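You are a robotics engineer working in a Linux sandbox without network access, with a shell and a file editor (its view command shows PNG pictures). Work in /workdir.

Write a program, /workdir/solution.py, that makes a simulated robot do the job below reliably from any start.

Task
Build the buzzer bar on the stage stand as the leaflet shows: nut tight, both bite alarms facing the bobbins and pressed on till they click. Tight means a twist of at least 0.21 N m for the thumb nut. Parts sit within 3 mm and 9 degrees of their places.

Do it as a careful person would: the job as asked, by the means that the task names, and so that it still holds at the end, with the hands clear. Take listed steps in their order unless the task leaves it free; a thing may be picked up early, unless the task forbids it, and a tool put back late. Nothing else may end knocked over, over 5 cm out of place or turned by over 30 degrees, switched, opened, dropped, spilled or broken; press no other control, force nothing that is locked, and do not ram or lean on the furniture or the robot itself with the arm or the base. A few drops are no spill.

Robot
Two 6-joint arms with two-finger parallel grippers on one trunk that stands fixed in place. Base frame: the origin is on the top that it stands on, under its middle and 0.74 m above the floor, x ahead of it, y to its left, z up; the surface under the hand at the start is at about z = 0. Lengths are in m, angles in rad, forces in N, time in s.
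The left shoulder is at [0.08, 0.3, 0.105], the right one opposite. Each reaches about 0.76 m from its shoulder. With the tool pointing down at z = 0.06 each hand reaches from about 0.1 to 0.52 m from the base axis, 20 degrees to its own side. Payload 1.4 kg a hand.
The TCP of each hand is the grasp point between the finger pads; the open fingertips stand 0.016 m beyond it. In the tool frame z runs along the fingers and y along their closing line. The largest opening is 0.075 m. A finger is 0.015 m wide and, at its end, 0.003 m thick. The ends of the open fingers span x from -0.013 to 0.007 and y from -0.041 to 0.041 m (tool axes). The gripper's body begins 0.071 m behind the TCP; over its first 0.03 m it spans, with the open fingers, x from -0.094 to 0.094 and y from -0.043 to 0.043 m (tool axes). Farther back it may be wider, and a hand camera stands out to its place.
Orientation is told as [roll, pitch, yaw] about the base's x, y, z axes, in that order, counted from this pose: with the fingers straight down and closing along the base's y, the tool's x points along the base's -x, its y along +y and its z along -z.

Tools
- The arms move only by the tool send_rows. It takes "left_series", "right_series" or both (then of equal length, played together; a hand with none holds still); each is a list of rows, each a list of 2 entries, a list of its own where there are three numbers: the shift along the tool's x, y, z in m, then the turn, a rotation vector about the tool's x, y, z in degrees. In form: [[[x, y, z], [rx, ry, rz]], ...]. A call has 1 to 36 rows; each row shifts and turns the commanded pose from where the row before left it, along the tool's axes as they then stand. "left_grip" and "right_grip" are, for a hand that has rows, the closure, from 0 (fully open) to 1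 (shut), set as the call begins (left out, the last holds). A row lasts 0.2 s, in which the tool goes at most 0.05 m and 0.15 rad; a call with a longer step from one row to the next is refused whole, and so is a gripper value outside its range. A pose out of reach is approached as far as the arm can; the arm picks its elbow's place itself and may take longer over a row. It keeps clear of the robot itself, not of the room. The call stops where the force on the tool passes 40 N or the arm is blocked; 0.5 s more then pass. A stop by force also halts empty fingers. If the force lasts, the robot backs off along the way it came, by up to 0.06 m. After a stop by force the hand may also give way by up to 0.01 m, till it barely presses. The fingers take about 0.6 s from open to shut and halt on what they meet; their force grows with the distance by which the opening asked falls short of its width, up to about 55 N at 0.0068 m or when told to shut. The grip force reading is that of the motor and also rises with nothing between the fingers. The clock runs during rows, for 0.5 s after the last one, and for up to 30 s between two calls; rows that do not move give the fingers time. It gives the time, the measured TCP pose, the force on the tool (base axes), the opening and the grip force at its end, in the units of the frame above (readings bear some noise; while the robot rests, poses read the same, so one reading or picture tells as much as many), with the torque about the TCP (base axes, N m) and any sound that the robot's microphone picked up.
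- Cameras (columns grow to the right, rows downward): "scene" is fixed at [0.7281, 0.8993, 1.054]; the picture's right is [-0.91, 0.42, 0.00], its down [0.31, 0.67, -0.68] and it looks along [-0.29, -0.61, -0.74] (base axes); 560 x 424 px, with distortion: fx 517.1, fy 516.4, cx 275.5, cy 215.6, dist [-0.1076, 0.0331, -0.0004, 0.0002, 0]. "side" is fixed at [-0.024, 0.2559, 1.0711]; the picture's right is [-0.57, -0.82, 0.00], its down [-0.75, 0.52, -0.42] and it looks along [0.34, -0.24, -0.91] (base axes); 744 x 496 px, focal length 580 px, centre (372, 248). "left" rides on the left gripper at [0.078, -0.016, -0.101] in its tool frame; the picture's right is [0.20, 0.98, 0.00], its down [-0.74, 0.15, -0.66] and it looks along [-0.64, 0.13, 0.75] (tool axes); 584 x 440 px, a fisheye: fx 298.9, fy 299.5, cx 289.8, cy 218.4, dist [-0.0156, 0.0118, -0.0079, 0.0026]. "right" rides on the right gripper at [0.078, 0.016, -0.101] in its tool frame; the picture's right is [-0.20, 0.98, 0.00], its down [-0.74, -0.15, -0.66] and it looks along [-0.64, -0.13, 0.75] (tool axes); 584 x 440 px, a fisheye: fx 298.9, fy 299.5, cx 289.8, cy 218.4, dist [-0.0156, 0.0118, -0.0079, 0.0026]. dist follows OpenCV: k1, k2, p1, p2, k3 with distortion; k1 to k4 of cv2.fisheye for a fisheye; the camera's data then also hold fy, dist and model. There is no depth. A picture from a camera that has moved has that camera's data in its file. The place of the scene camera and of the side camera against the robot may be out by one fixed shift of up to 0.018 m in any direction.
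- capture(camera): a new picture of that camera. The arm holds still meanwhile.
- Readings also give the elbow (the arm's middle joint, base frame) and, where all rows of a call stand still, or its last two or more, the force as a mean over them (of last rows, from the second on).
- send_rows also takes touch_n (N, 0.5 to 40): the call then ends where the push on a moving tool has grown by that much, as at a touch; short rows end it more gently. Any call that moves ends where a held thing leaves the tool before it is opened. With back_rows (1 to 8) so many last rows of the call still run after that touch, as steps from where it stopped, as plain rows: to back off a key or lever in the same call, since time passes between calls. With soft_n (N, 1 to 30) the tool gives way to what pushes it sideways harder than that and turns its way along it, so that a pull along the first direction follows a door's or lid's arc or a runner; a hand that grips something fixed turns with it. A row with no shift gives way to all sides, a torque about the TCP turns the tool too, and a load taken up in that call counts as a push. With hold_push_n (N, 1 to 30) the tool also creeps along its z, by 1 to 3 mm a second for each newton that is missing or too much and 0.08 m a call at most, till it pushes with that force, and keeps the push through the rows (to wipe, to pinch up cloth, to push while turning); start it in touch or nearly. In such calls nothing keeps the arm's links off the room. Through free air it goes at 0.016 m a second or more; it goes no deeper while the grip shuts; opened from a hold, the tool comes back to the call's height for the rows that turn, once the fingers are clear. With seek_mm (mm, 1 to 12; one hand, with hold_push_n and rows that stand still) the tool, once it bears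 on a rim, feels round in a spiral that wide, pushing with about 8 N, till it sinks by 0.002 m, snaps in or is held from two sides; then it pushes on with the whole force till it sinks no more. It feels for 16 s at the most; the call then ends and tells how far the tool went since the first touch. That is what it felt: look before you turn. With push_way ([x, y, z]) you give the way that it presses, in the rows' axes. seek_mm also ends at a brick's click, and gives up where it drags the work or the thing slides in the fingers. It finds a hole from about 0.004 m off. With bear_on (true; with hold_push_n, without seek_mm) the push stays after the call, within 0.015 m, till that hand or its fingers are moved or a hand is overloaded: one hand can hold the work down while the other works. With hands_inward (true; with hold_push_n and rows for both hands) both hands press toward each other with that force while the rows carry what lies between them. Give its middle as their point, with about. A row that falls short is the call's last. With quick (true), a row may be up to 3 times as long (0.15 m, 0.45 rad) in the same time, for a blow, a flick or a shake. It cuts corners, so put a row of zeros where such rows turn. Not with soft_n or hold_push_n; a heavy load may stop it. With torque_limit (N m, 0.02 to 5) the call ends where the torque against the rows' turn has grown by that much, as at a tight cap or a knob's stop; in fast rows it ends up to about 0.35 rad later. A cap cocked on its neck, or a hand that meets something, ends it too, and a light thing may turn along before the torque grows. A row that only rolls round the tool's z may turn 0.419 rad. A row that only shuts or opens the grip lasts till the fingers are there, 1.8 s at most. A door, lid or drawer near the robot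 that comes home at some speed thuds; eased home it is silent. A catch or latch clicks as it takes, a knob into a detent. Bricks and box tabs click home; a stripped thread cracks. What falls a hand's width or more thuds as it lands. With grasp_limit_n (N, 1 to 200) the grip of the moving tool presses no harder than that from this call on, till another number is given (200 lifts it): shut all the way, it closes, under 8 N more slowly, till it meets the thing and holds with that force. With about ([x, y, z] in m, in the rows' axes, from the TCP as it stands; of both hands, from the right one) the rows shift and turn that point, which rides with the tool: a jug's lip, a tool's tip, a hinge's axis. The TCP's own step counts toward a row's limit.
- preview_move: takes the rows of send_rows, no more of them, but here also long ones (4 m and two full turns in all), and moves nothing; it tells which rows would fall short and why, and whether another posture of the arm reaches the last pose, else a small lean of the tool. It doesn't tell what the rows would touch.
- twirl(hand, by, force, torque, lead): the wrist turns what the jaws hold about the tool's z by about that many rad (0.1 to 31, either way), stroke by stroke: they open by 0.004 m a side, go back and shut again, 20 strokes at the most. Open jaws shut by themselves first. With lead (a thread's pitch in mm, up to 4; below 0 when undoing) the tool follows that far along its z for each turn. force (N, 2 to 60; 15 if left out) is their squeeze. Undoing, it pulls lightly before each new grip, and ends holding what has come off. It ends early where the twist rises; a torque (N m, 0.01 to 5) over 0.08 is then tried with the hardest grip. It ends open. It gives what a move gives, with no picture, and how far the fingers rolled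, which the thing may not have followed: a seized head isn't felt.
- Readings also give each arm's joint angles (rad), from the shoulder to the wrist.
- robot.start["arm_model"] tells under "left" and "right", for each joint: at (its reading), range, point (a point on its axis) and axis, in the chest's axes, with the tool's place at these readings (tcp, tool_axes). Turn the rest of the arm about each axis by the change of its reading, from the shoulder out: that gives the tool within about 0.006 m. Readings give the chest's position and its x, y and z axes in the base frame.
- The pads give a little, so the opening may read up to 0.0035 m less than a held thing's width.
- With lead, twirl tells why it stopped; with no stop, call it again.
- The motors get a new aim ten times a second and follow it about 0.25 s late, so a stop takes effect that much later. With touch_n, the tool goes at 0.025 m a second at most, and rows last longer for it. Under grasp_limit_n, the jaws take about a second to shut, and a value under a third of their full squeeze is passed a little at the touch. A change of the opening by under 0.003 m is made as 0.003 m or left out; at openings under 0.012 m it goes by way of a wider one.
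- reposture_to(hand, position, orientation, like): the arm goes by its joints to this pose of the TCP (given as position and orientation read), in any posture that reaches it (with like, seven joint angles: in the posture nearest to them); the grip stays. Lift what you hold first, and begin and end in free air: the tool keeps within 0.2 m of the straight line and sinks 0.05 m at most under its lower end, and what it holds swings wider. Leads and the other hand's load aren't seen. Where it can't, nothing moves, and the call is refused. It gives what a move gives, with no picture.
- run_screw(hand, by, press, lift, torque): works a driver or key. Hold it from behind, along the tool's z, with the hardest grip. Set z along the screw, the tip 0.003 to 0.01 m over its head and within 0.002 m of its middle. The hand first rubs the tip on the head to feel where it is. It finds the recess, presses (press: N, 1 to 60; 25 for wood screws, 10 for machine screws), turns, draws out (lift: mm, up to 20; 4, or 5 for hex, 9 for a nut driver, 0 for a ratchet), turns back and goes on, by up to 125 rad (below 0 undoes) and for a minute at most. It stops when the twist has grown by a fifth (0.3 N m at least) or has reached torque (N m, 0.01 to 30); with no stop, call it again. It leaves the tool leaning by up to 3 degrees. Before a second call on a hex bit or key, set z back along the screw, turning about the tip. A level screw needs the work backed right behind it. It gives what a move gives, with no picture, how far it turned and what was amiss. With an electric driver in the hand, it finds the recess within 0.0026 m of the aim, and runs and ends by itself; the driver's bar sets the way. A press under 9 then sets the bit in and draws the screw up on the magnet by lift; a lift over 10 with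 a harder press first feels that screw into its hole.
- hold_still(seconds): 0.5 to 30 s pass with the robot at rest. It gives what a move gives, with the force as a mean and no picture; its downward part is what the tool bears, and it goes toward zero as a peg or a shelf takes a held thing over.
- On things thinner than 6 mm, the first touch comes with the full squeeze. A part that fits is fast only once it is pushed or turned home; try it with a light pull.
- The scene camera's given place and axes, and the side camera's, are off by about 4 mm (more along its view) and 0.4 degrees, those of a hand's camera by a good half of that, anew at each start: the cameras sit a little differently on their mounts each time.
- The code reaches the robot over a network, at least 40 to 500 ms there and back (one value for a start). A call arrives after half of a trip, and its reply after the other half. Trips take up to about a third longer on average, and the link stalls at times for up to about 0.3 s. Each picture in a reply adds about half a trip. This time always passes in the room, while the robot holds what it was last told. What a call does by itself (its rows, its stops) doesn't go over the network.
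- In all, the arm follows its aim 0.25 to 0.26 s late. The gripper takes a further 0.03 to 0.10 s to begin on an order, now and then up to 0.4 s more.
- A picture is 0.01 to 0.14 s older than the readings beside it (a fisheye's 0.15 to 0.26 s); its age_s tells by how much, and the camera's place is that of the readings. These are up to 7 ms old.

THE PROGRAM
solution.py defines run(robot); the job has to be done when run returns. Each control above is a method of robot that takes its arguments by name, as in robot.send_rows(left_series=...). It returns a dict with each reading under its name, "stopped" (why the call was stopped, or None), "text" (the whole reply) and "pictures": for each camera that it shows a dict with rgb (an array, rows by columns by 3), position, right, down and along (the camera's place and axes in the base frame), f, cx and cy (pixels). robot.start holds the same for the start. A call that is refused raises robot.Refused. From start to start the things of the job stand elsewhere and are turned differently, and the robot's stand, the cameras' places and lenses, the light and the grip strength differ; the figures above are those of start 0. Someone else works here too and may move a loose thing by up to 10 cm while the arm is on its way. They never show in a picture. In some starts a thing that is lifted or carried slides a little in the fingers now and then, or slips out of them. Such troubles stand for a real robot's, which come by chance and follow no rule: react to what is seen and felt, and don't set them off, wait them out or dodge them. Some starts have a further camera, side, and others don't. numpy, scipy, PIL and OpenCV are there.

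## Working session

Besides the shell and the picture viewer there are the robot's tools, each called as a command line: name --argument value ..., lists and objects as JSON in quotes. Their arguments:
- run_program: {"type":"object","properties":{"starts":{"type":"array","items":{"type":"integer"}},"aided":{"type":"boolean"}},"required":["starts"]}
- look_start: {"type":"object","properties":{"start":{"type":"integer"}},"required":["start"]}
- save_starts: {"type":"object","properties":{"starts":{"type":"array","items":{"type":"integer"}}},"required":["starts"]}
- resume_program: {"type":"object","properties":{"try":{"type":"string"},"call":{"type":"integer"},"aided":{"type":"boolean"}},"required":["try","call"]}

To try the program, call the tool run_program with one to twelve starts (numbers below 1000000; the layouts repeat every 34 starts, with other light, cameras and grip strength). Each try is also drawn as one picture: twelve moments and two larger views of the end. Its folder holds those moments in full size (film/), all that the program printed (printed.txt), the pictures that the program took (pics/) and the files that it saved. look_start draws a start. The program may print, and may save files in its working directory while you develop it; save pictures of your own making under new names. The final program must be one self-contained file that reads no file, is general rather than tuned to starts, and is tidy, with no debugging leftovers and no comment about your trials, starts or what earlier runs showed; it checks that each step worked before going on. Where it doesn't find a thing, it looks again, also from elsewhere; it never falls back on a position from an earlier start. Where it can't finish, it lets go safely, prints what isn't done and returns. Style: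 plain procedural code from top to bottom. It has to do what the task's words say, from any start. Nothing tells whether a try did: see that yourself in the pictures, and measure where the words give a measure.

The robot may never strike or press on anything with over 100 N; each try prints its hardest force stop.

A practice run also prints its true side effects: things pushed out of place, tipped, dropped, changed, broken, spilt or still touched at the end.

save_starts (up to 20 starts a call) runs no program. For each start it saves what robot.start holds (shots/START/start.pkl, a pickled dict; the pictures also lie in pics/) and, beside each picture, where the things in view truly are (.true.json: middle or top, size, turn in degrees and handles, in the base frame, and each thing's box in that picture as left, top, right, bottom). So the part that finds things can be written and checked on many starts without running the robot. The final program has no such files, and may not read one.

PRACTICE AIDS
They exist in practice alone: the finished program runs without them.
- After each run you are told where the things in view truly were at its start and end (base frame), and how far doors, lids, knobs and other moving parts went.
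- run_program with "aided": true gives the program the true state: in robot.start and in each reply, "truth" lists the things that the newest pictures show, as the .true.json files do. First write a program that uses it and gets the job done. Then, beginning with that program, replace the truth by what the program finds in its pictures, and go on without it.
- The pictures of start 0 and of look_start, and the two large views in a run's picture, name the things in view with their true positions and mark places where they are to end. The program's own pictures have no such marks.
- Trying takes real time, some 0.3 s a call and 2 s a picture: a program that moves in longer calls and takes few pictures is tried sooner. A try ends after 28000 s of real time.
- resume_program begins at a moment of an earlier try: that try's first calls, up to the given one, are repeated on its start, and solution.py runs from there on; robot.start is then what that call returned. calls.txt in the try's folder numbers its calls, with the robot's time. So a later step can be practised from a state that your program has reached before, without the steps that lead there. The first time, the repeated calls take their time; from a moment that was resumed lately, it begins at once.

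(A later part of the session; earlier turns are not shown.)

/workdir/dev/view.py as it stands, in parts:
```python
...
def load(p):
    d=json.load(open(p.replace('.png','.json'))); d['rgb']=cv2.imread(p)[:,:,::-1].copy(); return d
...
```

```bash
cd /workdir; cat src/e_world.py src/f_motion.py
```

```text
# ---------------------------------------------------------------- what is known: one Kalman filter for arms and things
# An arm's errors: joint offsets, its base, its tool, its camera, a wobble that changes as it moves, and sag.

OFFSET, BASE, TOOL, LENS, WOBBLE, SAG = (slice(k, k + 6) for k in range(0, 36, 6))
WOBBLE_SPREAD = np.r_[[0.6 * MM] * 3, [0.15 * DEG] * 3]
ARM_SPREAD = np.r_[np.array([0.7, 1.0, 1.0, 4.0, 3.0, 2.0]) * DEG, np.array([14, 14, 9]) * MM, [0.6 * DEG] * 3,
                   [1.5 * MM] * 3, [0.4 * DEG] * 3, [2.5 * MM] * 3, [0.5 * DEG] * 3, WOBBLE_SPREAD,
                   np.array([0.001, 0.3, 0.3, 0.5, 0.5, 0.001]) * DEG]


def new_world(robot):
    names = [name for name in KINDS for _ in range(2 if name in PAIRS else 1)] + ["nut"]
    size = len(ARM_SPREAD)
    things = [dict(KINDS[name], name=name, pose=None, holder=None, seat=None, sure=False, rest=0, sights=0,
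                   at=slice(2 * size + 6 * k, 2 * size + 6 * k + 6)) for k, name in enumerate(names)]
    arms = {}
    for k, hand in enumerate(HANDS):
        read = read_pose(robot.start, hand)
        arms[hand] = dict(hand=hand, error=np.zeros(size), at=slice(k * size, (k + 1) * size), aim=read, read=read,
                          q=joints_for(hand, read)[0], opening=robot.start[hand + "_grip_width"], load=None,
                          mount=inv(read) @ camera_pose(robot.start["pictures"][hand]))
    return dict(robot=robot, rng=np.random.default_rng(1), arms=arms, things=things[:-1], probe=things[-1], reply=robot.start,
                cov=np.diag(np.r_[ARM_SPREAD, ARM_SPREAD, np.zeros(6 * len(things))] ** 2))


def named(world, name):
    return [thing for thing in world["things"] if thing["name"] == name]


def true_joints(q, error):
    lean = np.cumsum(q[..., 1:4], -1)
    loads = np.stack([0 * q[..., 0], np.sin(lean[..., 0]), np.sin(lean[..., 1]), np.sin(lean[..., 2]),
                      np.sin(q[..., 4]), 0 * q[..., 0]], -1)
    return q + error[OFFSET] + error[SAG] * loads


def true_ends(hand, error):
    """What the errors put before and after the arm's own kinematics."""
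    base = shift(*arm_base(hand))
    return base @ from_step(error[BASE]) @ inv(base), from_step(error[TOOL] + error[WOBBLE])


def frames_of(arm, q, error=None):
    """Where the links and the tool truly are when the joints read q."""
    error = arm["error"] if error is None else error
    before, after = true_ends(arm["hand"], error)
    frames = [before @ frame for frame in joint_frames(arm["hand"], true_joints(q, error))]
    return frames[:6] + [frames[6] @ after]


def tool_of(arm, error=None):
    return frames_of(arm, arm["q"], error)[6]


def lens_of(arm, error=None):
    return arm["mount"] @ from_step((arm["error"] if error is None else error)[LENS])


def camera_of(arm, error=None):
    return tool_of(arm, error) @ lens_of(arm, error)


def joints_to(arm, tools):
    """The joint readings that truly put the tool at these poses, and how far they stay from their limits."""
    before, after = true_ends(arm["hand"], arm["error"])
    q = wanted = joints_for(arm["hand"], inv(before) @ tools @ inv(after))[0]
    for _ in range(2):
        q = q + wanted - true_joints(q, arm["error"])
    return q, np.minimum(q - JOINT_LOW, JOINT_HIGH - q).min(-1)


def pose_of(world, thing):
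    return tool_of(world["arms"][thing["holder"]]) @ thing["pose"] if thing["holder"] else thing["pose"]


def adjoint(pose):
    """Turns a small step told in a pose's own frame into the same motion told in the outer frame."""
    axes = pose[:3, :3]
    return np.block([[axes, np.cross(pose[:3, 3], axes.T).T], [np.zeros((3, 3)), axes]])


def arm_twist(world, arm, frame_of):
    """How a frame on an arm moves (6 rows) with each of the filter's numbers."""
    twist, back = np.zeros((6, len(world["cov"]))), inv(frame_of(arm))
    change = np.array([frame_of(arm, arm["error"] + 1e-6 * e) @ back for e in np.eye(len(ARM_SPREAD))]) / 1e-6
    twist[:, arm["at"]] = np.c_[change[:, :3, 3], change[:, 2, 1], change[:, 0, 2], change[:, 1, 0]].T
    return twist


def twist_of(world, thing):
    twist = np.zeros((6, len(world["cov"])))
    if thing["holder"]:
        twist = arm_twist(world, world["arms"][thing["holder"]], tool_of)
    twist[:, thing["at"]] = adjoint(pose_of(world, thing))
    return twist


def put(world, thing, pose, spread, axes, follows=None, holder=None):
    """Sets a thing's pose, in the room or in a hand. It shares the doubt of what it follows, and has a spread
    of its own along and about the axes of a given frame."""
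    cov, at = world["cov"], thing["at"]
    rows = np.zeros((6, len(cov))) if follows is None else adjoint(inv(pose)) @ follows
    shared = rows @ cov
    cov[at], cov[:, at] = shared, shared.T
    cov[at, at] = shared @ rows.T
    thing.update(pose=pose, holder=holder, sure=True)
    loosen(world, thing, spread, axes)


def loosen(world, thing, spread, axes):
    root = adjoint(inv(thing["pose"]) @ axes) * spread
    world["cov"][thing["at"], thing["at"]] += root @ root.T


def doubt_of(world, thing):
    """How far, roughly, a thing's place may be off."""
    return math.sqrt(np.trace(world["cov"][thing["at"], thing["at"]][:3, :3]))


def learn(world, rows, facts, pull):
    """The filter's update, from what was learnt about some combinations (rows) of its numbers."""
    cov = world["cov"]
    shared = cov @ rows.T
    gain = shared @ np.linalg.inv(np.eye(len(rows)) + facts @ rows @ shared)
    change = gain @ pull
    cov -= gain @ facts @ shared.T
    cov[:] = (cov + cov.T) / 2
    for arm in world["arms"].values():
        arm["error"] = arm["error"] + change[arm["at"]]
    for thing in world["things"] + [world["probe"]]:
        if thing["pose"] is not None:
            thing["pose"] = thing["pose"] @ from_step(change[thing["at"]])


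def note_pose(world, arm, read):
    """Takes in a new reading of the tool's pose. The farther the arm went, the less is left of its old wobble."""
    q = joints_for(arm["hand"], read)[0]
    travel = np.abs(q - arm["q"]).max()
    keep = math.exp(-travel / 0.4 - min(travel / 0.03, 0.15))
    at = np.arange(len(world["cov"]))[arm["at"]][WOBBLE]
    world["cov"][at] *= keep
    world["cov"][:, at] *= keep
    world["cov"][at, at] += (1 - keep ** 2) * WOBBLE_SPREAD ** 2
    arm["error"][WOBBLE] *= keep
    arm.update(read=read, q=q)


def arm_bodies(arm, q=None, opening=None):
    frames = frames_of(arm, arm["q"] if q is None else q)
    return list(zip(LINKS, frames)) + hand_bodies(arm["hand"], frames[6], arm["opening"] if opening is None else opening)


# ---------------------------------------------------------------- keeping clear

FAR = 0.05
WIDE = 0.02


def hulls(bodies):
    """The hulls of (shape, pose, padding) triples, gathered in one frame."""
    corners, walls, pads = [], [], []
    for shape, pose, pad in bodies:
        corners.append(carry(pose, shape["corners"]))
        walls.append((shape["walls"] * [1, 1, 1, -1]) @ inv(pose))
        pads.append(np.full(len(shape["radius"]), pad))
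    return dict(corners=np.vstack(corners), walls=np.vstack(walls), pads=np.concatenate(pads))


def gaps(shape, poses, scene):
    """For each pose of a shape, a lower bound on its distance from the hulls of a scene, up to FAR."""
    walls, least = scene["walls"], np.full(len(poses), FAR)
    middles = carry(poses, shape["middle"]).astype(np.float32)
    heights = (middles.reshape(-1, 3) @ walls[:, k, :3].T.astype(np.float32) + walls[:, k, 3].astype(np.float32)
               for k in range(6))
    apart = functools.reduce(np.maximum, heights).reshape(len(poses), -1, len(walls))
    which, own, other = np.nonzero(apart < shape["radius"][:, None] + scene["pads"] + FAR)
    planes = walls[other] @ poses[which]
    first = (planes[..., :3] @ shape["corners"][own].transpose(0, 2, 1)).min(2) + planes[..., 3]
    planes = (shape["walls"][own] * [1, 1, 1, -1]) @ inv(poses)[which]
    second = (planes[..., :3] @ scene["corners"][other].transpose(0, 2, 1)).min(2) + planes[..., 3]
    np.minimum.at(least, which, np.maximum(first.max(1), second.max(1)) - scene["pads"][other])
    return least


def heights(shape, poses):
    return (poses[:, 2, :3] @ shape["points"].T).min(1) + poses[:, 2, 3]


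OWN_ARM = hulls([(LINKS[1], np.eye(4), 0.01), (LINKS[0], np.eye(4), 0.01)])
UNSEEN = {"leaflet": model([block("table", 330, 900, -700, 600, 0, 270, edges=False)]),
          "ears": model([block("table", 0, 900, -700, 700, 0, 120, edges=False)])}


def scene_for(world, arm, without=(), other_arm=True):
    """All that an arm has to keep clear of, with room left for the tall things that are not found yet."""
    bodies = [(FIXTURES, np.eye(4), 0.008)]
    for thing in world["things"]:
        if thing["pose"] is None:
            bodies += [(UNSEEN[thing["name"]], np.eye(4), 0.0)] if thing["name"] in UNSEEN else []
        elif thing["name"] == "leaflet":
            bodies += [(shape, thing["pose"], 0.008) for shape in (thing["shape"], WALL)]
        elif thing["holder"] != arm["hand"] and not any(thing is other for other in without):
            bodies.append((thing["shape"], pose_of(world, thing), 0.0))
    for other in world["arms"].values():
        if other is not arm and other_arm:
            bodies += [(shape, pose, 0.025) for shape, pose in arm_bodies(other)]
    return hulls(bodies)


def room(arm, q, scene, opening=None, load=None):
    """How much room is left round the arm, and round a (shape, pose) that it carries, at joint readings (n, 6)."""
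    bodies = arm_bodies(arm, q, opening)
    upper_arm, tool = inv(bodies[1][1]), bodies[-1][1]
    least = [gaps(shape, poses, scene) - 0.008 for shape, poses in bodies[2:5]]
    for shape, poses in bodies[5:] + ([(load[0], tool @ load[1])] if load else []):
        least += [gaps(shape, poses, scene), heights(shape, poses) + 0.002, gaps(shape, upper_arm @ poses, OWN_ARM)]
    return np.min(least + [heights(*bodies[3])], axis=0)


def load_of(arm):
    return (arm["load"]["shape"], arm["load"]["pose"]) if arm["load"] else None


def travel(arm, q):
    """How far the hand has swept at each of a row of joint readings."""
    points = carry(tool_at(arm["hand"], q), [[0, 0, 0.02], [0.09, 0, -0.1], [-0.1, 0, -0.07]])
    return np.r_[0, np.cumsum(np.linalg.norm(np.diff(points, axis=0), axis=2).max(1))]


def through(arm, corners):
    """Joint readings at small steps along straight lines through the corners."""
    legs = [np.linspace(a, b, 2 + int(travel(arm, np.linspace(a, b, 6))[-1] / 0.012))[1:] for a, b in zip(corners, corners[1:])]
    return np.vstack([corners[0]] + legs)


def route(world, arm, goal, scene, opening):
    """A free way through the joints' space, with the room at each of its points; None if none is found."""
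    rng, ends = world["rng"], np.array([arm["q"], goal])
    spare = room(arm, ends, scene, opening, load_of(arm))
    tools = frames_of(arm, ends)[6]
    for attempt in range(150):
        corners, wild = list(ends), min(attempt / 50, 1)
        if attempt:
            lifts = rng.normal(size=(2, 3)) * [0.05, 0.05, 0] * wild + np.outer(rng.uniform(0.3, 1, 2), UP) * (0.07 + 0.25 * wild)
            vias = joints_to(arm, np.array([shift(*lift) @ tool for lift, tool in zip(lifts, tools)]))[0]
            vias = np.clip(vias + rng.normal(size=(2, 6)) * 0.15 * wild ** 2, JOINT_LOW + 0.05, JOINT_HIGH - 0.05)
            corners[1:1] = [vias, vias[:1], vias[1:], vias][attempt % 4]
        way = through(arm, corners)
        gone = travel(arm, way)
        needed = np.minimum(spare[0] + 0.2 * np.maximum(gone - 0.02, 0), spare[1] + 0.2 * np.maximum(gone[-1] - gone - 0.02, 0))
        needed = np.minimum(needed - 0.002, WIDE * (1 - attempt / 300))
        if (room(arm, way[::4], scene, opening, load_of(arm)) >= needed[::4]).all():
            left = room(arm, way, scene, opening, load_of(arm))
            if (left >= needed).all():
                return way, left
    return None


# ---------------------------------------------------------------- moving

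STILL = [[0, 0, 0], [0, 0, 0]]


def take_reply(world, reply):
    world["reply"] = reply
    for hand, arm in world["arms"].items():
        note_pose(world, arm, read_pose(reply, hand))
        arm["opening"] = reply[hand + "_grip_width"]
    return reply


def halted(reply):
    return bool(reply["stopped"]) or any("out of reach" in key for key in reply)


def send(world, arm, aims, opening=None, rest=1, **more):
    """Commands the tool through these poses, as they are read. Tells whether it went all the way."""
    rows = []
    for aim in aims:
        step = to_step(inv(arm["aim"]) @ aim)
        for left in range(1 + int(max(np.linalg.norm(step[:3]) / 0.049, np.linalg.norm(step[3:]) / 0.147)), 0, -1):
            step = to_step(inv(arm["aim"]) @ aim) / left
            rows.append([step[:3].tolist(), np.degrees(step[3:]).tolist()])
            arm["aim"] = arm["aim"] @ from_step(step)
    rows += [STILL] * rest
    if opening is not None:
        more[arm["hand"] + "_grip"] = float(np.clip(1 - opening / OPEN, 0, 1))
    for first in range(0, len(rows), 36):
        reply = take_reply(world, world["robot"].send_rows(**{arm["hand"] + "_series": rows[first:first + 36]}, **more))
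        if halted(reply):
            arm["aim"] = arm["read"]
            return False
    return True


def follow(world, arm, way, left, opening=None):
    """Sends a way in rows that are the shorter, the less room there is."""
    tools = tool_at(arm["hand"], way)
    turns = Rotation.from_matrix((inv(tools[:-1]) @ tools[1:])[:, :3, :3]).magnitude()
    shares = np.max([np.linalg.norm(np.diff(tools[:, :3, 3], axis=0), axis=1) / 0.047, turns / 0.14,
                     np.diff(travel(arm, way)) / (0.014 + np.maximum(left[1:], 0))], axis=0)
    time = np.r_[0, np.cumsum(shares)]
    ticks = np.linspace(0, time[-1], 2 + int(time[-1]))[1:]
    q = np.stack([np.interp(ticks, time, column) for column in way.T], -1)
    return send(world, arm, tool_at(arm["hand"], q), opening, rest=2)


def go(world, arm, goal, opening=None):
    """Moves an arm to joint readings through free air, and sets its opening on the way."""
    widest = None if opening is None else max(opening, arm["opening"])
    found = route(world, arm, goal, scene_for(world, arm), widest)
    return found is not None and follow(world, arm, *found, opening)
```

```bash
cd /workdir; cat src/g_look.py src/h_track.py src/i_find.py
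```

```text
# ---------------------------------------------------------------- choosing where to look from

CELLS = np.array([(x, y, 0.01) for x in np.arange(0, 0.75, 0.035) for y in np.arange(-0.56, 0.65, 0.035)])


def robot_bodies(world):
    return [(FIXTURES, np.eye(4))] + [body for arm in world["arms"].values() for body in arm_bodies(arm)]


def view_from(world, arm, picture):
    """Prepares a hand camera's picture that was taken where the arm now stands."""
    note_pose(world, arm, camera_pose(picture) @ inv(arm["mount"]))
    camera = camera_of(arm)
    view = make_view(picture, camera, robot_bodies(world))
    view.update(arm=arm, twist=arm_twist(world, arm, camera_of))
    return view


def snap(world, arm):
    return view_from(world, arm, world["robot"].capture(camera=arm["hand"])["pictures"][arm["hand"]])


def sight_mask(world, arm):
    """Where in its pictures a hand camera sees past its own open fingers."""
    if "mask" not in arm:
        picture = world["robot"].start["pictures"][arm["hand"]]
        free = make_view(picture, arm["mount"], hand_bodies(arm["hand"], np.eye(4), OPEN))["free"]
        arm.update(picture=picture, mask=cv2.erode(np.float32(free > 1), np.ones((25, 25))))
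    return arm["picture"], arm["mask"]


def sharpness(world, arm, cameras, points, enough):
    """How well each camera pose shows each point, from 0 to 1; nearer than a certain distance adds nothing."""
    picture, mask = sight_mask(world, arm)
    at = carry(inv(cameras), points).astype(np.float32)
    distance = np.linalg.norm(at, axis=-1)
    steep = np.clip((cameras[:, None, 2, 3] - points[:, 2]) / distance / 0.65, 0, 1)
    return sample(mask, project(picture, at)) * np.minimum(enough / distance, 1) ** 2 * steep


def unhidden(world, arm, camera, points):
    """Which of the points no other thing hides from a camera."""
    bodies = [(t["shape"], pose_of(world, t)) for t in world["things"] if t["pose"] is not None and not t["holder"]]
    bodies += [body for other in world["arms"].values() if other is not arm for body in arm_bodies(other)]
    toward = points - camera[:3, 3]
    return cast(bodies + [(FIXTURES, np.eye(4))], camera[:3, 3], unit(toward))[0] > np.linalg.norm(toward, axis=1) - 0.05


def viewpoints(world, arm, points, worth, distances, count=1500):
    """Random joint readings from which a hand camera sees some of the points."""
    rng = world["rng"]
    picture, mask = sight_mask(world, arm)
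    targets = points[rng.choice(len(points), count, p=worth / worth.sum())]
    toward = targets - arm_base(arm["hand"])
    tools = (rot_z(np.arctan2(toward[:, 1], toward[:, 0])) @ rot_y(math.pi - rng.uniform(-0.2, 1.0, count))
             @ rot_x(rng.normal(0, 0.35, count)) @ rot_z(rng.uniform(-2, 2, count)))
    cameras = tools @ lens_of(arm)
    pixels = np.argwhere(mask[:, 120:-120] > 0)[:, ::-1] + [120.0, 0]
    rays = rays_of(picture, pixels[rng.integers(len(pixels), size=count)]) * rng.uniform(*distances, (count, 1))
    tools[:, :3, 3] = targets - np.einsum("nij,nj->ni", cameras[:, :3, :3], rays) - cameras[:, :3, 3]
    q, margin = joints_to(arm, tools)
    return q[margin > 0.08]


def go_look(world, arms, points, gain, distances):
    """Takes one of the arms to where it sees best. The gain tells what a view of the points, as sharp as given, is worth."""
    offers = []
    for arm in arms:
        q = viewpoints(world, arm, points, gain(np.ones(len(points))) + 1e-9, distances)
        if len(q):
            cameras = frames_of(arm, q)[6] @ lens_of(arm)
            sharp = sharpness(world, arm, cameras, points, distances[0])
            effort = 1 + 0.1 * np.abs(q - arm["q"]).max(1)
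            best = np.argsort(-gain(sharp).sum(1) / effort)[:200]
            best = best[room(arm, q[best], scene_for(world, arm), OPEN) > WIDE][:8]
            offers += [(gain(sharp[k] * unhidden(world, arm, cameras[k], points)).sum() / effort[k], arm, q[k]) for k in best]
    for worth, arm, q in sorted(offers, key=lambda offer: -offer[0])[:4]:
        if worth > 0 and go(world, arm, q, OPEN):
            return arm
    return None


def rise(world, arm):
    """Lifts a hand straight up from where it stands at the start, and draws it in high above the things."""
    tool = tool_at(arm["hand"], arm["q"])
    swing = rot_z(arm["q"][0])
    lean = [shift(*tool[:3, 3] + UP * up) @ swing @ rot_y(-pitch) @ inv(swing) @ shift(*-tool[:3, 3]) @ tool
            for up, pitch in ((0.03, 0.08), (0.07, 0.25), (0.13, 0.45))]
    corners = [arm["q"], *joints_for(arm["hand"], np.array(lean))[0]]
    corners += [np.r_[arm["q"][0], PARKED[1:]], parked(arm)]
    way = through(arm, corners)
    return follow(world, arm, way, np.full(len(way), 0.03), OPEN)


PARKED = np.array([0.25, -0.5, 1.65, 1.4, 0.0, 0.0])


def parked(arm):
    return PARKED * [-SIDE[arm["hand"]], 1, 1, 1, 1, 1]


# ---------------------------------------------------------------- keeping track of things that are known

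def others_before(world, camera, thing):
    return [(other["shape"], inv(camera) @ pose_of(world, other)) for other in world["things"]
            if other["sure"] and other is not thing]


def showing(world, view, thing):
    """Which share of a thing lies in the free part of a picture, and how large it looks (pixels)."""
    at = carry(inv(camera_of(view["arm"])) @ pose_of(world, thing), thing["shape"]["at"][::7])
    pixels = project(view["picture"], at)
    free = sample(view["free"], pixels) > np.linalg.norm(at, axis=1)
    return free.mean(), np.ptp(pixels[free], axis=0).max() if free.any() else 0.0


def measure(world, view, shape, pose, twist, others, slack=0.0):
    """Fits a model to a picture, as far from its pose as the filter allows, and prepares the filter's lesson."""
    camera = camera_of(view["arm"])
    local = inv(camera) @ pose
    rows = adjoint(inv(camera @ shift(*local[:3, 3]))) @ (twist - view["twist"])
    middle = carry(local, [shape["centre"]])[0]
    pixel = np.linalg.norm(middle) / view["picture"]["f"]
    blur = 0.35 * pixel / shape["size"]
    noise = np.diag([0.3 * pixel] * 3 + [blur + slack] * 3) ** 2
    noise[:3, :3] += blur ** 2 * np.outer(middle, middle)
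    lever = adjoint(shift(*middle - local[:3, 3]))
    noise = lever @ noise @ lever.T
    root = root_of(rows @ world["cov"] @ rows.T + noise)
    fit = fit_model(view, shape, local, others, root, world["rng"])
    if fit:
        whiten = np.linalg.inv(root)
        soften = np.linalg.inv(3 * np.eye(6) + fit["facts"] @ whiten @ noise @ whiten.T)
        fit.update(lesson=(whiten @ rows, soften @ fit["facts"], soften @ fit["pull"]))
    return fit


def sight(world, view, thing):
    others = others_before(world, camera_of(view["arm"]), thing)
    fit = measure(world, view, thing["shape"], pose_of(world, thing), twist_of(world, thing), others)
    if fit:
        fit["agreement"] = agreement(view, thing["shape"], fit["pose"], others)
    return fit


def check_fingers(world, view):
    """Learns how the camera sits on the hand, from where it sees the open fingers."""
    arm = view["arm"]
    whole = dict(view, free=np.full_like(view["free"], 9))
    fit = measure(world, whole, OPEN_TIPS, tool_of(arm), arm_twist(world, arm, tool_of), [], 1.0 * DEG)
    if fit and fit["share"] > 0.4:
        learn(world, *fit["lesson"])
    return fit


# ---------------------------------------------------------------- finding things whose place is not known

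BEARINGS = 16
ELEVATIONS = np.array([25, 42, 60, 80]) * DEG
INSIDE, AROUND = 44, 28


def likenesses(name, rest):
    """From each of many directions: points that show on a thing lying this way, points just round it, and their paints."""
    sort = KINDS[name]
    if ("likeness", rest) not in sort:
        shape, pose, rng, sets = sort["shape"], sort["rests"][rest], np.random.default_rng(0), []
        middle = carry(pose, [shape["centre"]])[0]
        grid = np.linspace(-1, 1, 64) * (1.1 * shape["size"] + 0.008)
        flat = np.stack(np.meshgrid(grid, grid), -1).reshape(-1, 2)
        for elevation, bearing in itertools.product(ELEVATIONS, np.arange(BEARINGS) * 2 * math.pi / BEARINGS):
            axes = (rot_z(bearing) @ rot_y(-elevation))[:3, :3]
            eye = middle + axes[:, 0] * (0.3 + shape["size"])
            rays = unit(middle + flat @ axes[:, 1:].T - eye)
            depth, paint, _ = cast([(shape, pose)], eye, rays)
            away, (rows, columns) = distance_transform_edt(paint.reshape(64, 64) == 0, grid[1] - grid[0], return_indices=True)
            depth = depth.reshape(64, 64)[rows, columns].ravel()
            chance = (paint > 0) * np.bincount(paint)[paint] ** -0.5
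            ring = np.flatnonzero(np.abs(away.ravel() - 0.003 - 0.06 * shape["size"]) < 0.035 * shape["size"] + 0.001)
            order = np.argsort(paint, kind="stable")
            chosen = order[np.searchsorted(np.cumsum(chance[order]) / chance.sum(), (np.arange(INSIDE) + 0.5) / INSIDE)]
            chosen = np.r_[chosen, rng.choice(ring, AROUND, replace=False)]
            sets.append(np.c_[eye + rays[chosen] * depth[chosen, None], paint[chosen]])
        sort["likeness", rest] = np.array(sets, np.float32)
    return sort["likeness", rest]


def likeness_for(sets, eye, places):
    """For a thing at each of some places (x, y, yaw), the set of points for the direction that it is seen from."""
    toward = eye[:2] - places[:, :2]
    bearing = np.round((np.arctan2(toward[:, 1], toward[:, 0]) - places[:, 2]) * BEARINGS / (2 * math.pi)).astype(int)
    elevation = np.abs(np.arctan2(eye[2] - sets[..., 2].mean(), np.hypot(*toward.T))[:, None] - ELEVATIONS).argmin(1)
    return sets[elevation * BEARINGS + bearing % BEARINGS]


def rate_places(view, camera, sets, clues, places):
    points = likeness_for(sets, camera[:3, 3], places)
    poses = rot_z(places[:, 2])
    poses[:, :2, 3] = places[:, :2]
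    pixels = project(view["picture"], carry((inv(camera) @ poses).astype(np.float32), points[..., :3]))
    columns, rows = np.moveaxis(np.clip(pixels + 0.5, 0, np.array(clues.shape[:0:-1]) - 1).astype(int), -1, 0)
    marks = clues[points[..., 3].astype(int), rows, columns]
    return 0.62 * marks[:, :INSIDE].mean(1) + 0.38 * marks[:, INSIDE:].mean(1)


def on_bench(places, name):
    reach = np.min([np.linalg.norm(places[:, :2] - arm_base(hand)[:2], axis=1) for hand in HANDS], axis=0)
    if name == "leaflet":
        return (reach < 0.8) & (places[:, 0] > 0.3) & (np.sin(places[:, 2]) < -0.2)
    return (reach < 0.72) & (places[:, 0] > -0.04) & (np.abs(places[:, 1]) < 0.72)


def candidates(world, view, clues, name, rest):
    """The most likely places (x, y, yaw) of a sort of thing in a picture, from random tries that are then refined."""
    rng, camera, sets, size = world["rng"], camera_of(view["arm"]), likenesses(name, rest), KINDS[name]["shape"]["size"]
    tries = []
    for paint in np.unique(sets[..., :INSIDE, 3]).astype(int):
        marked = cv2.blur(np.float32(clues[paint] > 0.5), (31, 31))
        rows, columns = np.nonzero((clues[paint] > 0.5) & view["bench"])
        if len(rows):
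            chance = 1 / (marked[rows, columns] + 0.05) ** 1.5
            some = rng.choice(len(rows), min(1500, 40 * len(rows)), p=chance / chance.sum())
            ways = rays_of(view["picture"], np.c_[columns[some], rows[some]].astype(float)) @ camera[:3, :3].T
            points = sets[:, :INSIDE][sets[:, :INSIDE, 3] == paint]
            points, yaws = points[rng.integers(len(points), size=len(some))], rng.uniform(-math.pi, math.pi, len(some))
            hits = camera[:3, 3] + ways * ((points[:, 2] - camera[2, 3]) / np.minimum(ways[:, 2], -1e-3))[:, None]
            tries.append(np.c_[hits[:, :2] - np.einsum("nij,nj->ni", rot_z(yaws)[:, :2, :2], points[:, :2]), yaws])
    places = np.vstack(tries + [np.zeros((0, 3))])
    for scale, keep in ((0.16, 14), (0.09, 8), (0.05, 5), (0.03, 3), (0, 3)):
        places = places[on_bench(places, name)]
        if not len(places):
            return []
        marks, best = rate_places(view, camera, sets, clues, places), []
        for k in np.argsort(-marks)[:300]:
            apart = np.linalg.norm(places[best, :2] - places[k, :2], axis=1) / size
            apart += np.abs(wrap(places[best, 2] - places[k, 2], 2 * math.pi / KINDS[name]["turns"]))
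            if len(best) < keep and (apart > 0.7).all():
                best.append(k)
        found = [(marks[k], places[k]) for k in best]
        jitter = rng.normal(size=(len(best), 50, 3)) * [scale * size, scale * size, 2 * scale]
        places = (places[best, None] + jitter * (np.arange(50) > 0)[:, None]).reshape(-1, 3)
    return found


def try_place(world, view, name, rest, place):
    """Fits the model at a likely place, with the spare thing of the filter standing in for it."""
    probe, camera, size = world["probe"], camera_of(view["arm"]), KINDS[name]["shape"]["size"]
    pose = level(*place[:2], 0, place[2]) @ KINDS[name]["rests"][rest]
    foot = shift(*carry(pose, [KINDS[name]["shape"]["centre"]])[0])
    slide = adjoint(inv(foot)) @ view["twist"]
    ray = foot[:3, 3] - camera[:3, 3]
    slide[:3] -= np.outer(ray / ray[2], slide[2])
    slide[3:5] = 0
    lean = (2.5 * MM, 6 * DEG) if rest else (0.2 * MM, 0.3 * DEG)
    probe.update(shape=KINDS[name]["shape"])
    put(world, probe, pose, np.array([0.002 + 0.06 * size] * 2 + [lean[0], lean[1], lean[1] / 2, 7 * DEG]),
        foot @ rot_z(place[2]), adjoint(foot) @ slide)
    return sight(world, view, probe)


def clues_left(world, view):
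    """The evidence for each paint in the pixels that neither the robot nor a known thing accounts for."""
    camera = camera_of(view["arm"])
    taken = np.uint8(view["free"] < 1)
    for shape, pose in others_before(world, camera, None):
        for corners in carry(pose, shape["corners"]):
            if corners[:, 2].min() > 0:
                edges = (corners[:, None] + np.linspace(0, 1, 5)[:, None, None, None] * (corners - corners[:, None])).reshape(-1, 3)
                cv2.fillConvexPoly(taken, cv2.convexHull(np.int32(project(view["picture"], edges))), 1)
    ways = pixel_rays(view["picture"], 4) @ camera[:3, :3].T
    ground = camera[:2, 3] + ways[..., :2] * (camera[2, 3] / np.maximum(-ways[..., 2:], 1e-3))
    near = np.uint8(np.linalg.norm(ground - [0.36, 0.05], axis=-1) < 0.7)
    view["bench"] = cv2.resize(near, taken.shape[::-1], interpolation=cv2.INTER_NEAREST) > 0
    return evidence(view) * (cv2.dilate(taken, np.ones((3, 3))) == 0)
```

```bash
cd /workdir; cat solution.py; for f in core data aid fake replay det1 hand0 view; do echo "#### $f"; cat dev/$f.py; done; ls runs | head -40
```

```text
import sys; sys.path.insert(0,'/workdir/dev')
from aid import *
def run(robot):
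    world=new_world(robot); log=[]
    L=[P for n,P in layout(int(__import__('os').getcwd().split('start')[-1])) if n=='leaflet'][0]
    def keep(arm):
        view=snap(world,arm)
        log.append(dict(hand=arm['hand'],pic=view['picture'],reads={h:a['read'] for h,a in world['arms'].items()},reply={k:v for k,v in world['reply'].items() if k not in('text','pictures','truth','arm_model')},aim=arm['aim']))
    for arm in world['arms'].values():
        print('rise',rise(world,arm)); keep(arm)
    put(world,named(world,'leaflet')[0],L,np.zeros(6),L)
    rel=carry(inv(L),CELLS)
    prior=(rel[:,1]<-0.11)*(np.min([np.linalg.norm(CELLS[:,:2]-arm_base(h)[:2],axis=1) for h in HANDS],0)<0.66)*(np.linalg.norm(CELLS[:,:2]-[0.36,0.05],axis=1)<0.52)
    seen=np.zeros(len(CELLS))
    for k in range(9):
        t0=time.time()
        arm=go_look(world,world['arms'].values(),CELLS,lambda s:np.maximum(s-seen,0)*prior,(0.27,0.42))
        if arm is None: print('no view',world['reply']['stopped']); continue
        keep(arm); C=camera_of(arm)
        seen=np.maximum(seen,sharpness(world,arm,C[None],CELLS,0.27)[0]*unhidden(world,arm,C,CELLS))
        print(k,arm['hand'],arm['q'],C[:3,3],(seen[prior]>0.2).mean().round(2),(seen[prior]>0.4).mean().round(2),round(time.time()-t0,1))
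    pickle.dump((robot.start,log),open('survey.pkl','wb'))
#### core
import glob as _g,pickle,sys,time,json
for _f in sorted(_g.glob('/workdir/src/[a-x]_*.py')): exec(compile(open(_f).read(),_f,'exec'))
np.set_printoptions(precision=3,suppress=True,linewidth=170)
#### data
from core import *
import json,glob
import view as V
def start_truth(s):
    T={}
    for f in glob.glob(f'/workdir/shots/{s}/**/*.true.json',recursive=True):
        j=json.load(open(f))
        for t in (j if isinstance(j,list) else j['things']): T[(t['name'],tuple(t['centre']))]=t
    return list(T.values())
def start_of(s): return pickle.load(open(f'/workdir/shots/{s}/start.pkl','rb'))
#### aid
# helpers that use the practice truth
from core import *
NAME={'buzzer bar':'bar','bobbin arm':'arm','snag ears':'ears','red bobbin':'red bobbin','blue bobbin':'blue bobbin','thumb nut':'nut','red bite alarm':'red alarm','blue bite alarm':'blue alarm','peg block':'peg block','leaflet':'leaflet'}
def true_pose(t):
    k=NAME[t['name']]; m=KINDS[k]['shape']
    if k=='leaflet': return level(*t['centre'][:2],0,t['yaw']*DEG)
    P=shift(*t['centre'])@rot_z(t['yaw']*DEG)@rot_x(t['tilt']*DEG)@shift(*-m['centre'])
    if t['tilt']==0 and t['foot_top_z'][0]<0.001: P[2,3]=0
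    return P
def truths(truth): return [(NAME[t['name']],true_pose(t)) for t in truth if t['name'] in NAME]
def layout(s):
    from data import start_truth
    out=[]
    for n,P in truths(start_truth(s%34)):
        if not any(n==m and np.linalg.norm(P[:3,3]-Q[:3,3])<0.01 for m,Q in out): out.append((n,P))
    return out
#### fake
# kinematic stand-in for the robot, for checking the planner offline
from aid import *
from data import start_of
class Fake:
    class Refused(Exception): pass
    def __init__(s,n):
        s.start=start_of(n%34); s.pose={h:read_pose(s.start,h) for h in HANDS}; s.open={h:0.075 for h in HANDS}; s.rows=0; s.calls=0
        s.mount={h:inv(s.pose[h])@camera_pose(s.start['pictures'][h]) for h in HANDS}
    def reply(s):
        r=dict(stopped=None,text='')
        for h in HANDS:
            r[h+'_position']=s.pose[h][:3,3].copy(); r[h+'_orientation']=Rotation.from_matrix((s.pose[h]@inv(DOWN))[:3,:3]).as_euler('xyz'); r[h+'_grip_width']=s.open[h]; r[h+'_ft_force']=np.zeros(3)
        return r
    def send_rows(s,**k):
        s.calls+=1
        for h in HANDS:
            for a,b in k.get(h+'_series',[]):
                assert np.linalg.norm(a)<=0.05 and np.linalg.norm(np.radians(b))<=0.15
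                s.pose[h]=s.pose[h]@from_step(np.r_[a,np.radians(b)]); s.rows+=1
                if joints_for(h,s.pose[h])[1]<0: print('LIMIT',h,joints_for(h,s.pose[h])[0])
            if h+'_grip' in k: s.open[h]=0.075*(1-k[h+'_grip'])
        return s.reply()
    def capture(s,camera):
        C=s.pose[camera]@s.mount[camera]
        return dict(pictures={camera:dict(s.start['pictures'][camera],position=C[:3,3],right=C[:3,0],down=C[:3,1],along=C[:3,2])})
#### replay
from aid import *
from data import *
import types
def surveys():
    for f in sorted(glob.glob('/workdir/runs/007_start*/survey.pkl')):
        s=int(f.split('start')[1].split('/')[0])
        if len(sys.argv)>1 and sys.argv[1].isdigit() and str(s) not in sys.argv[1:]: continue
        st,log=pickle.load(open(f,'rb')); yield s,new_world(types.SimpleNamespace(start=st)),log
def view_of(world,l):
    for h,R in l['reads'].items():
        if h!=l['hand']: note_pose(world,world['arms'][h],R)
    return view_from(world,world['arms'][l['hand']],l['pic'])
def overlay(world,v,k=1.0,things=None):
    im=cv2.resize(v['picture']['rgb'],None,fx=k,fy=k,interpolation=cv2.INTER_CUBIC); C=camera_of(v['arm'])
    for t in things or world['things']:
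        if t['pose'] is None: continue
        X=inv(C)@pose_of(world,t)
        if showing(world,v,t)[0]==0: continue
        mk=outline(v,t['shape'],X,[],300)
        for u in (project(v['picture'],carry(X,mk['at']))+.5)*k: cv2.circle(im,(int(u[0]),int(u[1])),0,(0,255,0) if t['sure'] else (255,0,255),-1)
    return im
#### det1
# raw candidate statistics, no prior knowledge
from replay import *
R=[];tc=tf=0
for s,world,log in surveys():
    T=layout(s)
    for i,l in enumerate(log[:7]):
        v=view_of(world,l); clues=clues_left(world,v)
        for name in KINDS:
            for rest in range(len(KINDS[name]['rests'])):
                likenesses(name,rest); t0=time.time(); C=candidates(world,v,clues,name,rest); tc+=time.time()-t0
                for m,pl in C:
                    if m<0.3: continue
                    t0=time.time(); f=try_place(world,v,name,rest,pl); tf+=time.time()-t0
                    if not f: continue
                    P=camera_of(v['arm'])@f['pose']; sh=KINDS[name]['shape']
                    d=[(np.linalg.norm(P[:2,3]-Q[:2,3]),abs(wrap(yaw_of(P)-yaw_of(Q),2*np.pi/KINDS[name]['turns'])),abs(tilt_of(P)-tilt_of(Q))) for n,Q in T if n==name]
                    ok=any(a<0.045 and b<0.25 and c<0.5 for a,b,c in d)
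                    from hand0 import closeup,draw
                    im,w=closeup(l['pic'],carry(f['pose'],[sh['centre']])[0],sh['size']*1.3,110,camera_of(v['arm'])[2,:3],0.7); draw(im,l['pic'],sh,f['pose'],[],w)
                    R.append(dict(s=s,i=i,name=name,rest=rest,ok=ok,m=m,share=f['share'],agr=f['agreement'],length=f['length'],seen=f['seen'],step=np.linalg.norm(f['step']),im=im,d=np.linalg.norm(f['pose'][:3,3])))
pickle.dump(R,open('det1.pkl','wb')); print(tc,tf,len(R))
#### hand0
from core import *
def finger_solids(side,opening):
    y=opening*500
    rings=[np.array([(x1,side*y,z),(x1,side*(y+t),z),(x0,side*(y+t),z),(x0,side*y,z)]) for z,x0,x1,t in((16,-1,6,2.5),(-12,-24,7,6),(-35,-42,7,15),(-48,-65,7,20),(-56,-100,7,24),(-69,-100,7,24))]
    return [solid('hand',a,b) for a,b in zip(rings,rings[1:])]
def hand_model(opening):
    return model(finger_solids(1,opening)+finger_solids(-1,opening)+[solid('hand',rect(-94,7,-45,45,-90),rect(-94,7,-45,45,-62))])
def draw(im,p,shape,pose,things,warp,col=(0,255,0),sil=False):
    X=carry(pose,shape['at']); v=unit(X)
    f1=((shape['first']@pose[:3,:3].T)*v).sum(1)<0; f2=((shape['second']@pose[:3,:3].T)*v).sum(1)<0
    ok=np.where((shape['kind']==1)|sil,f1!=f2,f1|f2)
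    d=cast([(shape,pose)]+things,np.zeros(3),v)[0]; ok&=d>np.linalg.norm(X,axis=1)-0.0015
    for u in warp(X[ok]): 
        if abs(u).max()<1e4: cv2.circle(im,(int(round(u[0])),int(round(u[1]))),0,col,-1)
def closeup(p,at,half,n=400,up=None,gamma=0.6):
    "virtual pinhole view of camera-frame point; returns image and warp"
    up=np.array([0,1.,0]) if up is None else up
    a=unit(at); r=unit(np.cross(a,up)); d=np.cross(a,r); D=np.linalg.norm(at)
    g=np.linspace(-half,half,n); uv=project(p,at+g[None,:,None]*r+g[:,None,None]*d).astype(np.float32)
    im=(255*(cv2.remap(p['rgb'],uv[...,0],uv[...,1],cv2.INTER_CUBIC)/255.)**gamma).astype(np.uint8)
    return im,lambda X:(np.c_[X@r,X@d]/(X@a)[:,None]*D/half+1)*(n-1)/2
#### view
import numpy as np, cv2, json, pickle
def load(p):
    d=json.load(open(p.replace('.png','.json'))); d['rgb']=cv2.imread(p)[:,:,::-1].copy(); return d
def camT(p):
    M=np.eye(4); u,_,v=np.linalg.svd(np.c_[p['right'],p['down'],p['along']]); M[:3,:3]=u@v; M[:3,3]=p['position']; return M
def projc(p,X):
    x,y,z=X[...,0],X[...,1],X[...,2]
    m=p.get('model'); k=p.get('dist'); fy=p.get('fy',p['f'])
    if m=='fisheye':
        r=np.hypot(x,y)+1e-12; t=np.arctan2(r,z); t2=t*t
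        s=t*(1+t2*(k[0]+t2*(k[1]+t2*(k[2]+t2*k[3]))))/r
        a,b=x*s,y*s
    else:
        a,b=x/z,y/z
        if m:
            r2=a*a+b*b; s=1+r2*(k[0]+r2*(k[1]+r2*k[4]))
            a,b=a*s+2*k[2]*a*b+k[3]*(r2+2*a*a), b*s+k[2]*(r2+2*b*b)+2*k[3]*a*b
    return np.stack([p['f']*a+p['cx'],fy*b+p['cy']],-1)
def proj(p,X,C=None):
    C=camT(p) if C is None else C
    return projc(p,(np.asarray(X,float)-C[:3,3])@C[:3,:3])
def look(p,at,half=0.06,n=500,up=(0,0,1),C=None,gamma=1.0):
    C=camT(p) if C is None else C
    at=np.array(at,float); a=at-C[:3,3]; a/=np.linalg.norm(a)
    r=np.cross(a,up); r/=np.linalg.norm(r); d=np.cross(a,r)
    g=np.linspace(-half,half,n); X=at+g[None,:,None]*r+g[:,None,None]*d
    uv=proj(p,X,C).astype(np.float32)
    im=cv2.remap(p['rgb'],uv[...,0],uv[...,1],cv2.INTER_CUBIC)
    return (255*(im/255.)**gamma).astype(np.uint8)
def grid(ims,cols):
    h=max(i.shape[0] for i in ims); w=max(i.shape[1] for i in ims)
    W=np.zeros((h*((len(ims)+cols-1)//cols),w*cols,3),np.uint8)
    for k,i in enumerate(ims): W[(k//cols)*h:(k//cols)*h+i.shape[0],(k%cols)*w:(k%cols)*w+i.shape[1]]=i
    return W
def save(im,name='a'): cv2.imwrite(f'/workdir/pics/{name}.png',np.ascontiguousarray(im[:,:,::-1]))
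003_start0
004_start0
005_start18
006_start18
007_start104
007_start105
007_start107
007_start111
007_start112
007_start114
007_start115
007_start116
007_start129
007_start132
007_start133
007_start134
```

View /workdir/start0/pics/000_side.png

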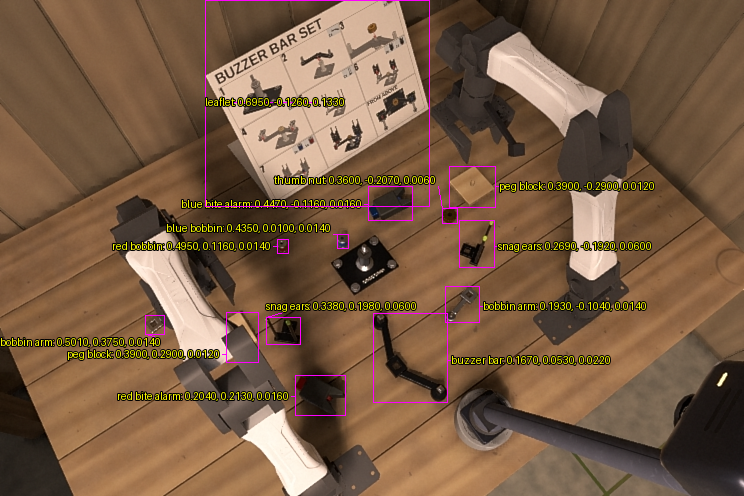

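```bash
cd /workdir/dev; cat > det3.py <<'E'
from core import *
R=pickle.load(open('det1.pkl','rb'))
for name in KINDS:
  for rest in range(len(KINDS[name]['rests'])):
    r=[x for x in R if x['name']==name and x['rest']==rest]
    if name=='stand':
        for x in r: x['ok']=x['share']>0.75
    T=np.array([[x[k] for k in('m','share','agr','seen','length')] for x in r if x['ok']]).reshape(-1,5)
    F=np.array([[x[k] for k in('m','share','agr','seen','length')] for x in r if not x['ok']]).reshape(-1,5)
    print(name,rest,len(T),len(F))
    if len(T): print('   T 10/50',np.percentile(T,10,axis=0),np.percentile(T,50,axis=0))
    if len(F):
        sc=F[:,0]+F[:,1]+0.5*F[:,2]; print('   F top',*[f for f in F[np.argsort(-sc)[:3]]])
E
python det3.py
```

```text
leaflet 0 27 107
   T 10/50 [  0.408   0.873   0.833   0.37  318.227] [  0.559   0.968   0.94    0.687 524.86 ]
   F top [  0.649   0.906   0.978   0.88  248.9  ] [  0.628   0.905   0.97    0.855 555.957] [  0.568   0.937   0.999   0.664 201.818]
stand 0 53 151
   T 10/50 [  0.407   0.787   0.424   0.56  455.58 ] [  0.546   0.812   0.703   0.929 619.1  ]
   F top [  0.656   0.575   0.707   1.    575.2  ] [  0.6     0.695   0.521   1.    595.6  ] [  0.669   0.516   0.738   1.    547.5  ]
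red alarm 0 0 241
   F top [  0.518   0.716   0.95    0.618 204.11 ] [  0.653   0.548   0.927   1.    256.935] [  0.769   0.498   0.795   1.    339.908]
red alarm 1 59 186
   T 10/50 [  0.432   0.765   0.662   0.582 165.02 ] [  0.593   0.851   0.829   1.    242.4  ]
   F top [  0.531   0.818   0.967   0.481 190.5  ] [  0.717   0.731   0.727   1.    128.   ] [  0.569   0.768   0.92    0.572 245.978]
blue alarm 0 0 240
   F top [  0.614   0.663   0.953   1.    382.839] [  0.595   0.675   0.936   1.    355.354] [  0.512   0.695   0.942   0.596 177.205]
blue alarm 1 25 221
   T 10/50 [  0.434   0.511   0.601   0.584 219.82 ] [  0.562   0.779   0.874   1.    312.2  ]
   F top [  0.755   0.836   0.585   1.    337.79 ] [  0.505   0.854   0.895   0.503 177.344] [  0.755   0.787   0.488   1.    212.1  ]
bar 0 28 153
   T 10/50 [  0.445   0.731   0.427   0.628 323.01 ] [  0.515   0.817   0.621   0.906 438.45 ]
   F top [  0.33    0.646   0.793   0.405 237.2  ] [  0.512   0.514   0.679   0.452 211.8  ] [  0.333   0.577   0.827   0.305 329.253]
peg block 0 117 92
   T 10/50 [  0.398   0.712   0.497   0.597 112.5  ] [  0.585   0.817   0.863   1.    225.2  ]
   F top [  0.85    0.825   0.917   1.    132.   ] [  0.837   0.794   0.819   1.    189.4  ] [  0.805   0.796   0.843   1.    135.7  ]
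ears 0 49 187
   T 10/50 [  0.479   0.867   0.589   0.613 293.88 ] [  0.659   0.907   0.774   1.    414.5  ]
   F top [  0.719   0.795   0.602   0.985 522.8  ] [  0.658   0.779   0.553   0.99  379.7  ] [  0.588   0.833   0.547   1.    247.1  ]
nut 0 88 66
   T 10/50 [ 0.387  0.874  0.94   0.909 52.87 ] [ 0.586  0.928  0.974  1.    79.85 ]
   F top [ 0.687  0.869  0.838  1.    31.6  ] [ 0.676  0.881  0.761  1.    31.9  ] [ 0.61   0.71   0.559  0.822 46.1  ]
red bobbin 0 44 67
   T 10/50 [  0.341   0.758   0.549   0.726 101.45 ] [  0.694   0.847   0.762   1.    133.45 ]
   F top [  0.812   0.816   0.838   1.    106.1  ] [  0.632   0.855   0.792   1.    118.   ] [ 0.537  0.831  0.684  1.    67.6  ]
blue bobbin 0 35 95
   T 10/50 [  0.385   0.711   0.613   0.899 103.08 ] [  0.715   0.806   0.777   1.    137.5  ]
   F top [ 0.705  0.841  0.763  1.    93.4  ] [  0.781   0.704   0.825   1.    134.   ] [  0.655   0.867   0.649   1.    142.4  ]
arm 0 31 221
   T 10/50 [  0.528   0.539   0.438   0.874 172.7  ] [  0.709   0.674   0.671   1.    240.6  ]
   F top [  0.783   0.773   0.708   1.    136.4  ] [ 0.731  0.735  0.844  1.    88.5  ] [ 0.73   0.535  0.949  1.    83.4  ]
```

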